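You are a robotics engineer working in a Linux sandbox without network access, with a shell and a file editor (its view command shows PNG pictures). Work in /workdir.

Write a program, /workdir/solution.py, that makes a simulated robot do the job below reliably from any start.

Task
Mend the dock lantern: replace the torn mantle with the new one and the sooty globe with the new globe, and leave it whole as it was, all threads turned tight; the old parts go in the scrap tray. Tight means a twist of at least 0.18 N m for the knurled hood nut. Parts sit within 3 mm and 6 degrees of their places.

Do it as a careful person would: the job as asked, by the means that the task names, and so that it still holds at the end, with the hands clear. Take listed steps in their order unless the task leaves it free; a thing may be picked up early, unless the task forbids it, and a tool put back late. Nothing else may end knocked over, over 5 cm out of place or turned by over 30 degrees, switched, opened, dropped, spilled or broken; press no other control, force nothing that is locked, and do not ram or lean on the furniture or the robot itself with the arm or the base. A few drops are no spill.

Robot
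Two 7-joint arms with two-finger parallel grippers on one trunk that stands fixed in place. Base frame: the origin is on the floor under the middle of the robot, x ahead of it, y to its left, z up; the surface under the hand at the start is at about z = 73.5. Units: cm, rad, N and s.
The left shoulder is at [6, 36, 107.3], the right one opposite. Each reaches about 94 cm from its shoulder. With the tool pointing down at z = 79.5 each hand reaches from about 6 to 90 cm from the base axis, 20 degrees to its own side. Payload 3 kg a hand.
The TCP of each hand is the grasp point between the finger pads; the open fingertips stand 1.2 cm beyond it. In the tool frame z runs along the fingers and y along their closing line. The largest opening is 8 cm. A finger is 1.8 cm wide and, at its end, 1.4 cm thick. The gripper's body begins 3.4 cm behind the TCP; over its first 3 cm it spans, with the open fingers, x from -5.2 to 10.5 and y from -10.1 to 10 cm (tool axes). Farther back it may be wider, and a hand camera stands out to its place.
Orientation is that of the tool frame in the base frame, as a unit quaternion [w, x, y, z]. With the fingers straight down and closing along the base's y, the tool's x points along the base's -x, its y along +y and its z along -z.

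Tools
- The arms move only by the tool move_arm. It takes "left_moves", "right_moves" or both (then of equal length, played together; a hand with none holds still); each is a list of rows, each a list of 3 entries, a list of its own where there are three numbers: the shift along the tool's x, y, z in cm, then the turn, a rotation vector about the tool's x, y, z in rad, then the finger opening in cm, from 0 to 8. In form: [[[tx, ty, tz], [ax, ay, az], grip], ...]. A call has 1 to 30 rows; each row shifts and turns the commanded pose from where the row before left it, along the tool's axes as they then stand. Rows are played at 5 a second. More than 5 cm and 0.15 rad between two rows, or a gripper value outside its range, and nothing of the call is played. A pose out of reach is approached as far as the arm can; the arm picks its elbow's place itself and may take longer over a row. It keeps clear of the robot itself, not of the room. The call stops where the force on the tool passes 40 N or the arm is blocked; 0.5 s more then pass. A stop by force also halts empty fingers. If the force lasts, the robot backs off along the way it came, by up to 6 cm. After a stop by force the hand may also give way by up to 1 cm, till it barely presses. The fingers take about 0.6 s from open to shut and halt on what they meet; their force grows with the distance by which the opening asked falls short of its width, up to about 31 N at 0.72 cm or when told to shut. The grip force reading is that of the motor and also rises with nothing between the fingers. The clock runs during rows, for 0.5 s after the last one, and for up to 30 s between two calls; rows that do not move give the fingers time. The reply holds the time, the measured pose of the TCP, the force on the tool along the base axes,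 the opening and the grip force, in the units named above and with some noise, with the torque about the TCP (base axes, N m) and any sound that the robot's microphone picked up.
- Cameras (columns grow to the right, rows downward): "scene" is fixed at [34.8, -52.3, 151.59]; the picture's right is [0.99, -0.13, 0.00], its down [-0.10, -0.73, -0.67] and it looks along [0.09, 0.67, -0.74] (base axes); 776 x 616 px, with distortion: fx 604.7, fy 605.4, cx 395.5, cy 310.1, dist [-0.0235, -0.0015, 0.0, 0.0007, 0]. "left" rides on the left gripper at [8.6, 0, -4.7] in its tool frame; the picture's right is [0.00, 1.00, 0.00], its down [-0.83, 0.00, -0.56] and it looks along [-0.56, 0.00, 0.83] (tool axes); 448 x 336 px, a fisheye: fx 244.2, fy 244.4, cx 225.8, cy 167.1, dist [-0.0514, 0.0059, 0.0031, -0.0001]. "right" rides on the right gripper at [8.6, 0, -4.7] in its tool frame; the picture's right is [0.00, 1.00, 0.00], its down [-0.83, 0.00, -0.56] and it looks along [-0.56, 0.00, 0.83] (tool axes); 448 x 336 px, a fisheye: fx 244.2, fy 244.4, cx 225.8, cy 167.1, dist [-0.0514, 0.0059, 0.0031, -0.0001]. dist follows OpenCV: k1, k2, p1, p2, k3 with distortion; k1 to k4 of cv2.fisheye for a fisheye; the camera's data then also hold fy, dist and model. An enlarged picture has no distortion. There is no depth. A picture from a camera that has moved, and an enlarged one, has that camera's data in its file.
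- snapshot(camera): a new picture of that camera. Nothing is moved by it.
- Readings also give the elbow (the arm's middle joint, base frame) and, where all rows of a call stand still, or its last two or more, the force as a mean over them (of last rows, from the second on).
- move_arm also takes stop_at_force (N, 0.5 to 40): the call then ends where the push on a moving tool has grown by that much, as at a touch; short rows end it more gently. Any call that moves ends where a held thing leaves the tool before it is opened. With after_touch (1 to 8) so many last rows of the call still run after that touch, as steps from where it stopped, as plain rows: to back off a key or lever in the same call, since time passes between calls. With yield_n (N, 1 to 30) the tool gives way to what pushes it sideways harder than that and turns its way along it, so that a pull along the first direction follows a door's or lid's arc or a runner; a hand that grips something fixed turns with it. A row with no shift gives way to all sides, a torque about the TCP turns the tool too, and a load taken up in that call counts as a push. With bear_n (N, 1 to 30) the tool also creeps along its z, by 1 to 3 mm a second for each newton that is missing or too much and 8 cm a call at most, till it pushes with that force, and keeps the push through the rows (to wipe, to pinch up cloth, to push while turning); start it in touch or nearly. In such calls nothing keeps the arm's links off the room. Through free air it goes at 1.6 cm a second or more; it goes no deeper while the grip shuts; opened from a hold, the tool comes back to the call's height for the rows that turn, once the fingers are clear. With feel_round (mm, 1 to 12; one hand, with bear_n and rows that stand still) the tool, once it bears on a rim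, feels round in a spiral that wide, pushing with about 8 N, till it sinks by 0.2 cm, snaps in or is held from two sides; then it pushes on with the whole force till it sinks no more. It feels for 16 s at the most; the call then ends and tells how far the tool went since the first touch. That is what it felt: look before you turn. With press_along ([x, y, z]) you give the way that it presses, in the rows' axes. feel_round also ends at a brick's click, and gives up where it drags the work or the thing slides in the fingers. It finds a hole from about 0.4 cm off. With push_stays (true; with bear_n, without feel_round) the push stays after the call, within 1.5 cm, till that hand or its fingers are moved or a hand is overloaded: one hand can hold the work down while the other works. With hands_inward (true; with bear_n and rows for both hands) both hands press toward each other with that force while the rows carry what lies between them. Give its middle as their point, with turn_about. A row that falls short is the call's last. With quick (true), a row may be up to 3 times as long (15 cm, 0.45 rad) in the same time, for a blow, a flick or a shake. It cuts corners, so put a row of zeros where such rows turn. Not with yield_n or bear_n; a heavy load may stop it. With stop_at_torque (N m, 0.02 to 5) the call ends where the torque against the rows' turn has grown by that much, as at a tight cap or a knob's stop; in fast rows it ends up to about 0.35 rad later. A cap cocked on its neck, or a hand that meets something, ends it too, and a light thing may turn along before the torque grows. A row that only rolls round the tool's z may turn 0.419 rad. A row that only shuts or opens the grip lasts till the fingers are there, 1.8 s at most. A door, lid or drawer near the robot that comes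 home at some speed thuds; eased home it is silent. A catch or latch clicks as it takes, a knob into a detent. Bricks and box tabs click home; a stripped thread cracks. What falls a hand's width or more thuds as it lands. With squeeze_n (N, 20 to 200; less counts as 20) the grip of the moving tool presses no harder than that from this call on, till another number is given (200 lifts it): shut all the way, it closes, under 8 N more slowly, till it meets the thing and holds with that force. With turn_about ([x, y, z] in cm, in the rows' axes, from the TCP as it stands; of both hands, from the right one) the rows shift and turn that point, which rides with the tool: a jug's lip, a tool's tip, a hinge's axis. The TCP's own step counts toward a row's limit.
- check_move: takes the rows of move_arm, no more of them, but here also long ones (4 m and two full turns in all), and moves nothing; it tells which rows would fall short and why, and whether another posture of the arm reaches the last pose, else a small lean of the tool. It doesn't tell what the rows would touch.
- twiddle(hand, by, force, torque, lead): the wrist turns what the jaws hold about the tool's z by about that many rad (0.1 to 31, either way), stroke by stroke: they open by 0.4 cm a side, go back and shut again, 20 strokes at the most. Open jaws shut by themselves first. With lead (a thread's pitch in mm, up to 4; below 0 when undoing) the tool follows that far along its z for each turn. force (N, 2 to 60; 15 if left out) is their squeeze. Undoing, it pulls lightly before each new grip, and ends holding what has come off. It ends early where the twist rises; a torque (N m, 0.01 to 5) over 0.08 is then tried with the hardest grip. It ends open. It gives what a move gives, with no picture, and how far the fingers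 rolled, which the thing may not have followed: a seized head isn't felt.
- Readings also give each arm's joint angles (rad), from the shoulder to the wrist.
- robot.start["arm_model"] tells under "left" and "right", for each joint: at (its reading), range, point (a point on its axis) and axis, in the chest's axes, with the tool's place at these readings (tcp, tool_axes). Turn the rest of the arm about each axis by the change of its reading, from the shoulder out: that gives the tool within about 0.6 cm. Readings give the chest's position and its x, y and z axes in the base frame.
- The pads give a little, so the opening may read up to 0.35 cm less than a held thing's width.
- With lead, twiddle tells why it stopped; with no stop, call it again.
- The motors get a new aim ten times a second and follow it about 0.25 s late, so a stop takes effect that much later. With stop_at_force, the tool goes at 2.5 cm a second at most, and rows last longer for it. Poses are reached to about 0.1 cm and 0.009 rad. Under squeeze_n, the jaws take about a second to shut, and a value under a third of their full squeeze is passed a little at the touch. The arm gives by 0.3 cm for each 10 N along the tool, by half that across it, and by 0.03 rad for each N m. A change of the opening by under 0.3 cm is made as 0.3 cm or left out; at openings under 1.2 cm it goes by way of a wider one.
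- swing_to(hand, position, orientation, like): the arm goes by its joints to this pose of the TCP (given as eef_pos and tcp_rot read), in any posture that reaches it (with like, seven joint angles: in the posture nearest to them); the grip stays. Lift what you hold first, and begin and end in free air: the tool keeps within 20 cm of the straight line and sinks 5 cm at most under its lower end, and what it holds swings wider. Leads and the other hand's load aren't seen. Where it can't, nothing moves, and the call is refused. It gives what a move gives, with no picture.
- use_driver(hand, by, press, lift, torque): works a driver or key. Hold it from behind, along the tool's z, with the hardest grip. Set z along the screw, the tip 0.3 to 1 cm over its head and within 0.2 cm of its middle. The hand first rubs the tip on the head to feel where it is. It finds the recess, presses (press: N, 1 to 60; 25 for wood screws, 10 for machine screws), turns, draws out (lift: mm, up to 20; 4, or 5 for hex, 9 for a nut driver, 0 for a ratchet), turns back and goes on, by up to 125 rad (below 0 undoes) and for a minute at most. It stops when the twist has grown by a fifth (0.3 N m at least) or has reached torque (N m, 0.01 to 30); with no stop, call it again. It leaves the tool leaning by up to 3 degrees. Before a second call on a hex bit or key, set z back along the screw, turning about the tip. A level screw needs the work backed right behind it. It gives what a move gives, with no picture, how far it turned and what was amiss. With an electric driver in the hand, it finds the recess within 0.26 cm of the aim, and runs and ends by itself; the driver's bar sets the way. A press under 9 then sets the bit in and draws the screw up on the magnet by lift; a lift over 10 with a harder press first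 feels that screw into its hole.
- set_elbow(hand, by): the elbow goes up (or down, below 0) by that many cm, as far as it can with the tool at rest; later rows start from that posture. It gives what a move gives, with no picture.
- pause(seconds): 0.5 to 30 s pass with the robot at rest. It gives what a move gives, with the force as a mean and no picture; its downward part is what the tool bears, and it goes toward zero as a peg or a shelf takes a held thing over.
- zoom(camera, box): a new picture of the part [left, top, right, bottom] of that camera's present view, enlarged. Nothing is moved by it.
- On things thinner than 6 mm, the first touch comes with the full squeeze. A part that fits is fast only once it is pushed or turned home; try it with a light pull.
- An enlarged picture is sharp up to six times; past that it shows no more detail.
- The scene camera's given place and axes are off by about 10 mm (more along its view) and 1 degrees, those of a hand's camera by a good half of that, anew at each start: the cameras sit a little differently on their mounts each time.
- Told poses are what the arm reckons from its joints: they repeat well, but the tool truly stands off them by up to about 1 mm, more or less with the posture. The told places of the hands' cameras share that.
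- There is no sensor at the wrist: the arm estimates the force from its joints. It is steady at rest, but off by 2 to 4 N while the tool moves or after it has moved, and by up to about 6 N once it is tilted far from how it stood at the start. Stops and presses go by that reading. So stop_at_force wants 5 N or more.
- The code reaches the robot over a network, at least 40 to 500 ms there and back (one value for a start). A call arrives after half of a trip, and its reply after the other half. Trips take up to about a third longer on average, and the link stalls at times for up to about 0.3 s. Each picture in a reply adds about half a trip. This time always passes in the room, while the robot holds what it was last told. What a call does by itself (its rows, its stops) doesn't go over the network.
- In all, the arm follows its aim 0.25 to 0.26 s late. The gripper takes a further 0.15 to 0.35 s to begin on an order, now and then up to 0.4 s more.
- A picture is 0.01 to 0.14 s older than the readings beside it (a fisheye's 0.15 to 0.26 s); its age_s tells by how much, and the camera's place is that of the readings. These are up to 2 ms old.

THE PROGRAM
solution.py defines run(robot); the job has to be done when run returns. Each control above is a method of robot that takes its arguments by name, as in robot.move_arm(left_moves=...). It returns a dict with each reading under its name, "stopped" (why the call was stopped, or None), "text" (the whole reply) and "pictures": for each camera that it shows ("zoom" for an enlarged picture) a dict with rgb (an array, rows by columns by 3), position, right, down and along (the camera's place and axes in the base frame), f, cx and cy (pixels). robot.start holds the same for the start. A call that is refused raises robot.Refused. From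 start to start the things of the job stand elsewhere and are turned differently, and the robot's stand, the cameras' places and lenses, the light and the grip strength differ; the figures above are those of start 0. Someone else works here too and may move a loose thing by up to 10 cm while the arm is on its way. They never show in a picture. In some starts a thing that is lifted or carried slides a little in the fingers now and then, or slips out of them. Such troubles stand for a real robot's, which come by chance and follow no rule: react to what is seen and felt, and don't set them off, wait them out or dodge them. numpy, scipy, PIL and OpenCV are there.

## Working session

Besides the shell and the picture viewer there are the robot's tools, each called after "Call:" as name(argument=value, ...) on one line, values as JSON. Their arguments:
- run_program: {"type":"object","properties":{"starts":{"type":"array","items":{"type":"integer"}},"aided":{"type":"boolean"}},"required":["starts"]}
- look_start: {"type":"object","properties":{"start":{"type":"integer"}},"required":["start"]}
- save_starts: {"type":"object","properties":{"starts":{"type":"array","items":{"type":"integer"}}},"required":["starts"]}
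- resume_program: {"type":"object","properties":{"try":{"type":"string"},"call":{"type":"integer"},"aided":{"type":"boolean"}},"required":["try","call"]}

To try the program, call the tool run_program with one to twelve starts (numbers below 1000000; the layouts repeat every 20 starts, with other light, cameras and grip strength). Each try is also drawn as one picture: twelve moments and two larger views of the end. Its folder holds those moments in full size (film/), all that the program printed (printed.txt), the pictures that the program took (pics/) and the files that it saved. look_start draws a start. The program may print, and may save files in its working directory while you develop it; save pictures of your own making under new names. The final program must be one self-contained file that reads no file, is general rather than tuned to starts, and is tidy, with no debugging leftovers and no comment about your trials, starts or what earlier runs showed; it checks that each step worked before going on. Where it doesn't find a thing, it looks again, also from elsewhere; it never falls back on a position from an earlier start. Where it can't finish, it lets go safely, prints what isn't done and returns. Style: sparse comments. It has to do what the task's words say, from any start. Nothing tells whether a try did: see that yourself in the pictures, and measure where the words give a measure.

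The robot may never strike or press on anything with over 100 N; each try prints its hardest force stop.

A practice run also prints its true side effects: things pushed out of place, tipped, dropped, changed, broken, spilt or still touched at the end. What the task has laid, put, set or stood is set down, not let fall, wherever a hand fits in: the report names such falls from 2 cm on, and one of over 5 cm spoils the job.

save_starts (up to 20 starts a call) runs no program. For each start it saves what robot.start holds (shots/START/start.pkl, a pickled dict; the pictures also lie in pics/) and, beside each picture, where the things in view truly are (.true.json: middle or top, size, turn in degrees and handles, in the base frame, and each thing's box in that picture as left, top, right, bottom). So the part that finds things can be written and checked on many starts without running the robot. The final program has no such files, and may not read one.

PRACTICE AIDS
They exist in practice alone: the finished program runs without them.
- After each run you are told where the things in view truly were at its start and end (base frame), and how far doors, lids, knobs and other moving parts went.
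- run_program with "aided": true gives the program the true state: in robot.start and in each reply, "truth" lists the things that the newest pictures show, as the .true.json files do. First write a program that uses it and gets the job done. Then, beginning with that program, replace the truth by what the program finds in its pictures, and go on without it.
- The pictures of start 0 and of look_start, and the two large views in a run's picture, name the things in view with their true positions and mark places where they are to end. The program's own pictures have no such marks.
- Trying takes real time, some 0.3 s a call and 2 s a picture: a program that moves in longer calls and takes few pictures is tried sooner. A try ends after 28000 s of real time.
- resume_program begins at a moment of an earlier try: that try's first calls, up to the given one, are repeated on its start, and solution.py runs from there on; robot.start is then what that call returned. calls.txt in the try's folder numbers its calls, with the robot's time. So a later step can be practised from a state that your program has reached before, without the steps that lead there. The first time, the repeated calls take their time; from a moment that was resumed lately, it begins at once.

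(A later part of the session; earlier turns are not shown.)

View /workdir/runs/058_start423/film.png

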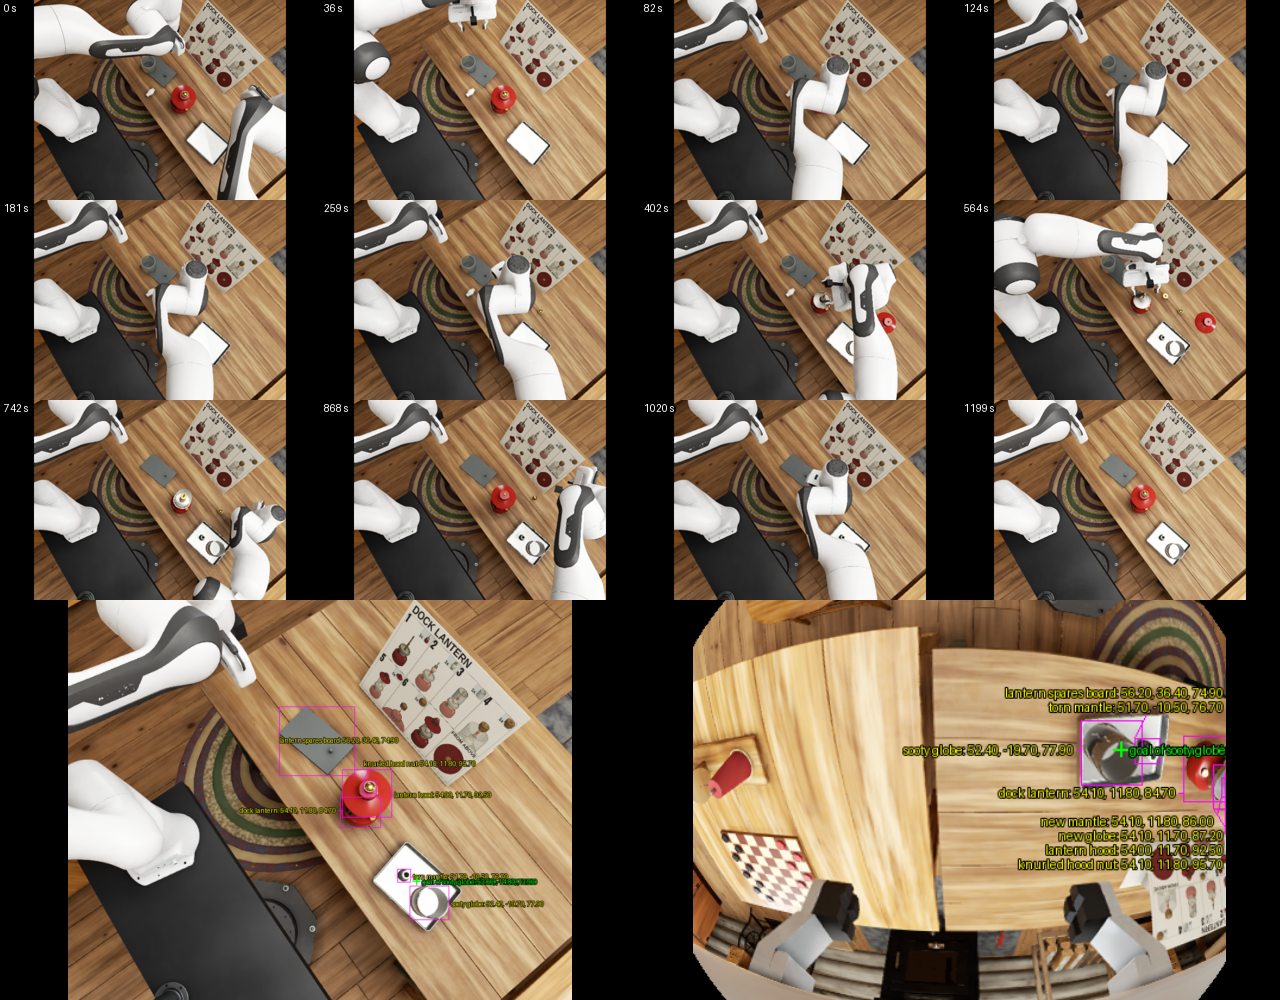

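```bash
cd /workdir && cmp solution.py runs/058_start423/solution.py && echo same && cp solution.py tmp/final_058.py && grep -n "open(\|pickle\|truth\|imwrite\|import " solution.py
python - <<'EOF'
from PIL import Image
import glob
fs=sorted(glob.glob('/workdir/runs/058_start*/film.png'))
W=Image.new('RGB',(4*400,3*330))
for i,f in enumerate(fs):
    im=Image.open(f).convert('RGB').crop((68,600,572,1000)).resize((400,330))
    W.paste(im,(i%4*400,i//4*330))
W.save('/workdir/tmp/ends_058.png')
EOF
```

```text
same
2:from copy import copy
4:import cv2
5:import numpy as np
6:from scipy.optimize import least_squares
7:from scipy.spatial import cKDTree
8:from scipy.spatial.transform import Rotation
```

View /workdir/tmp/ends_058.png

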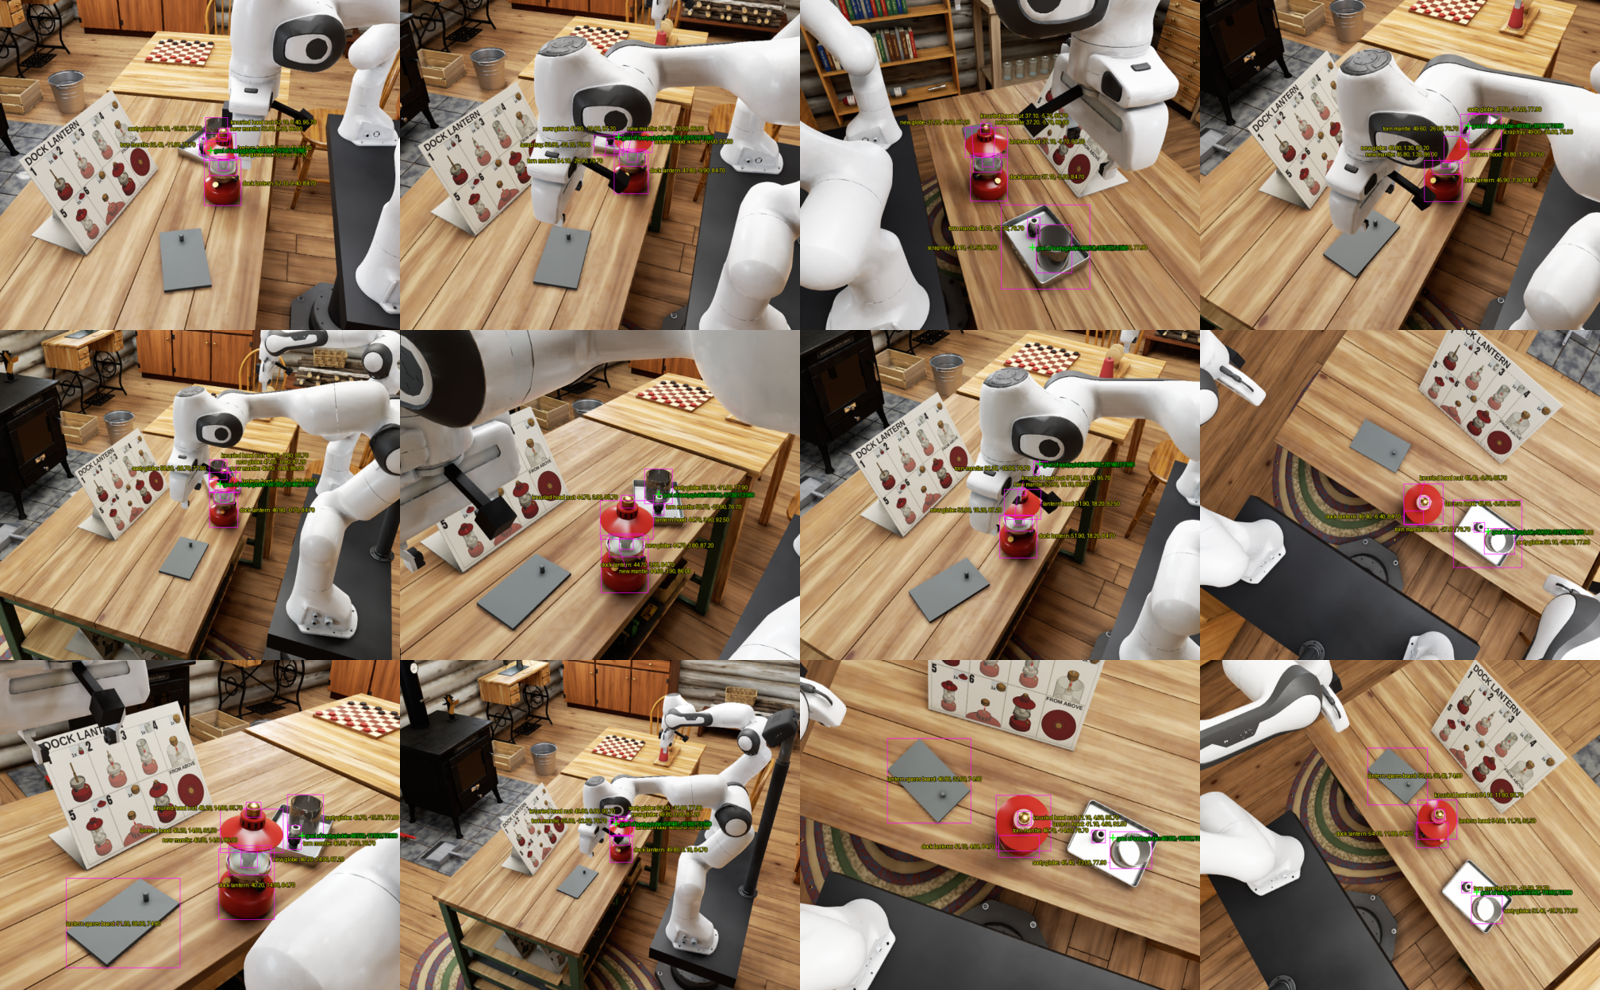

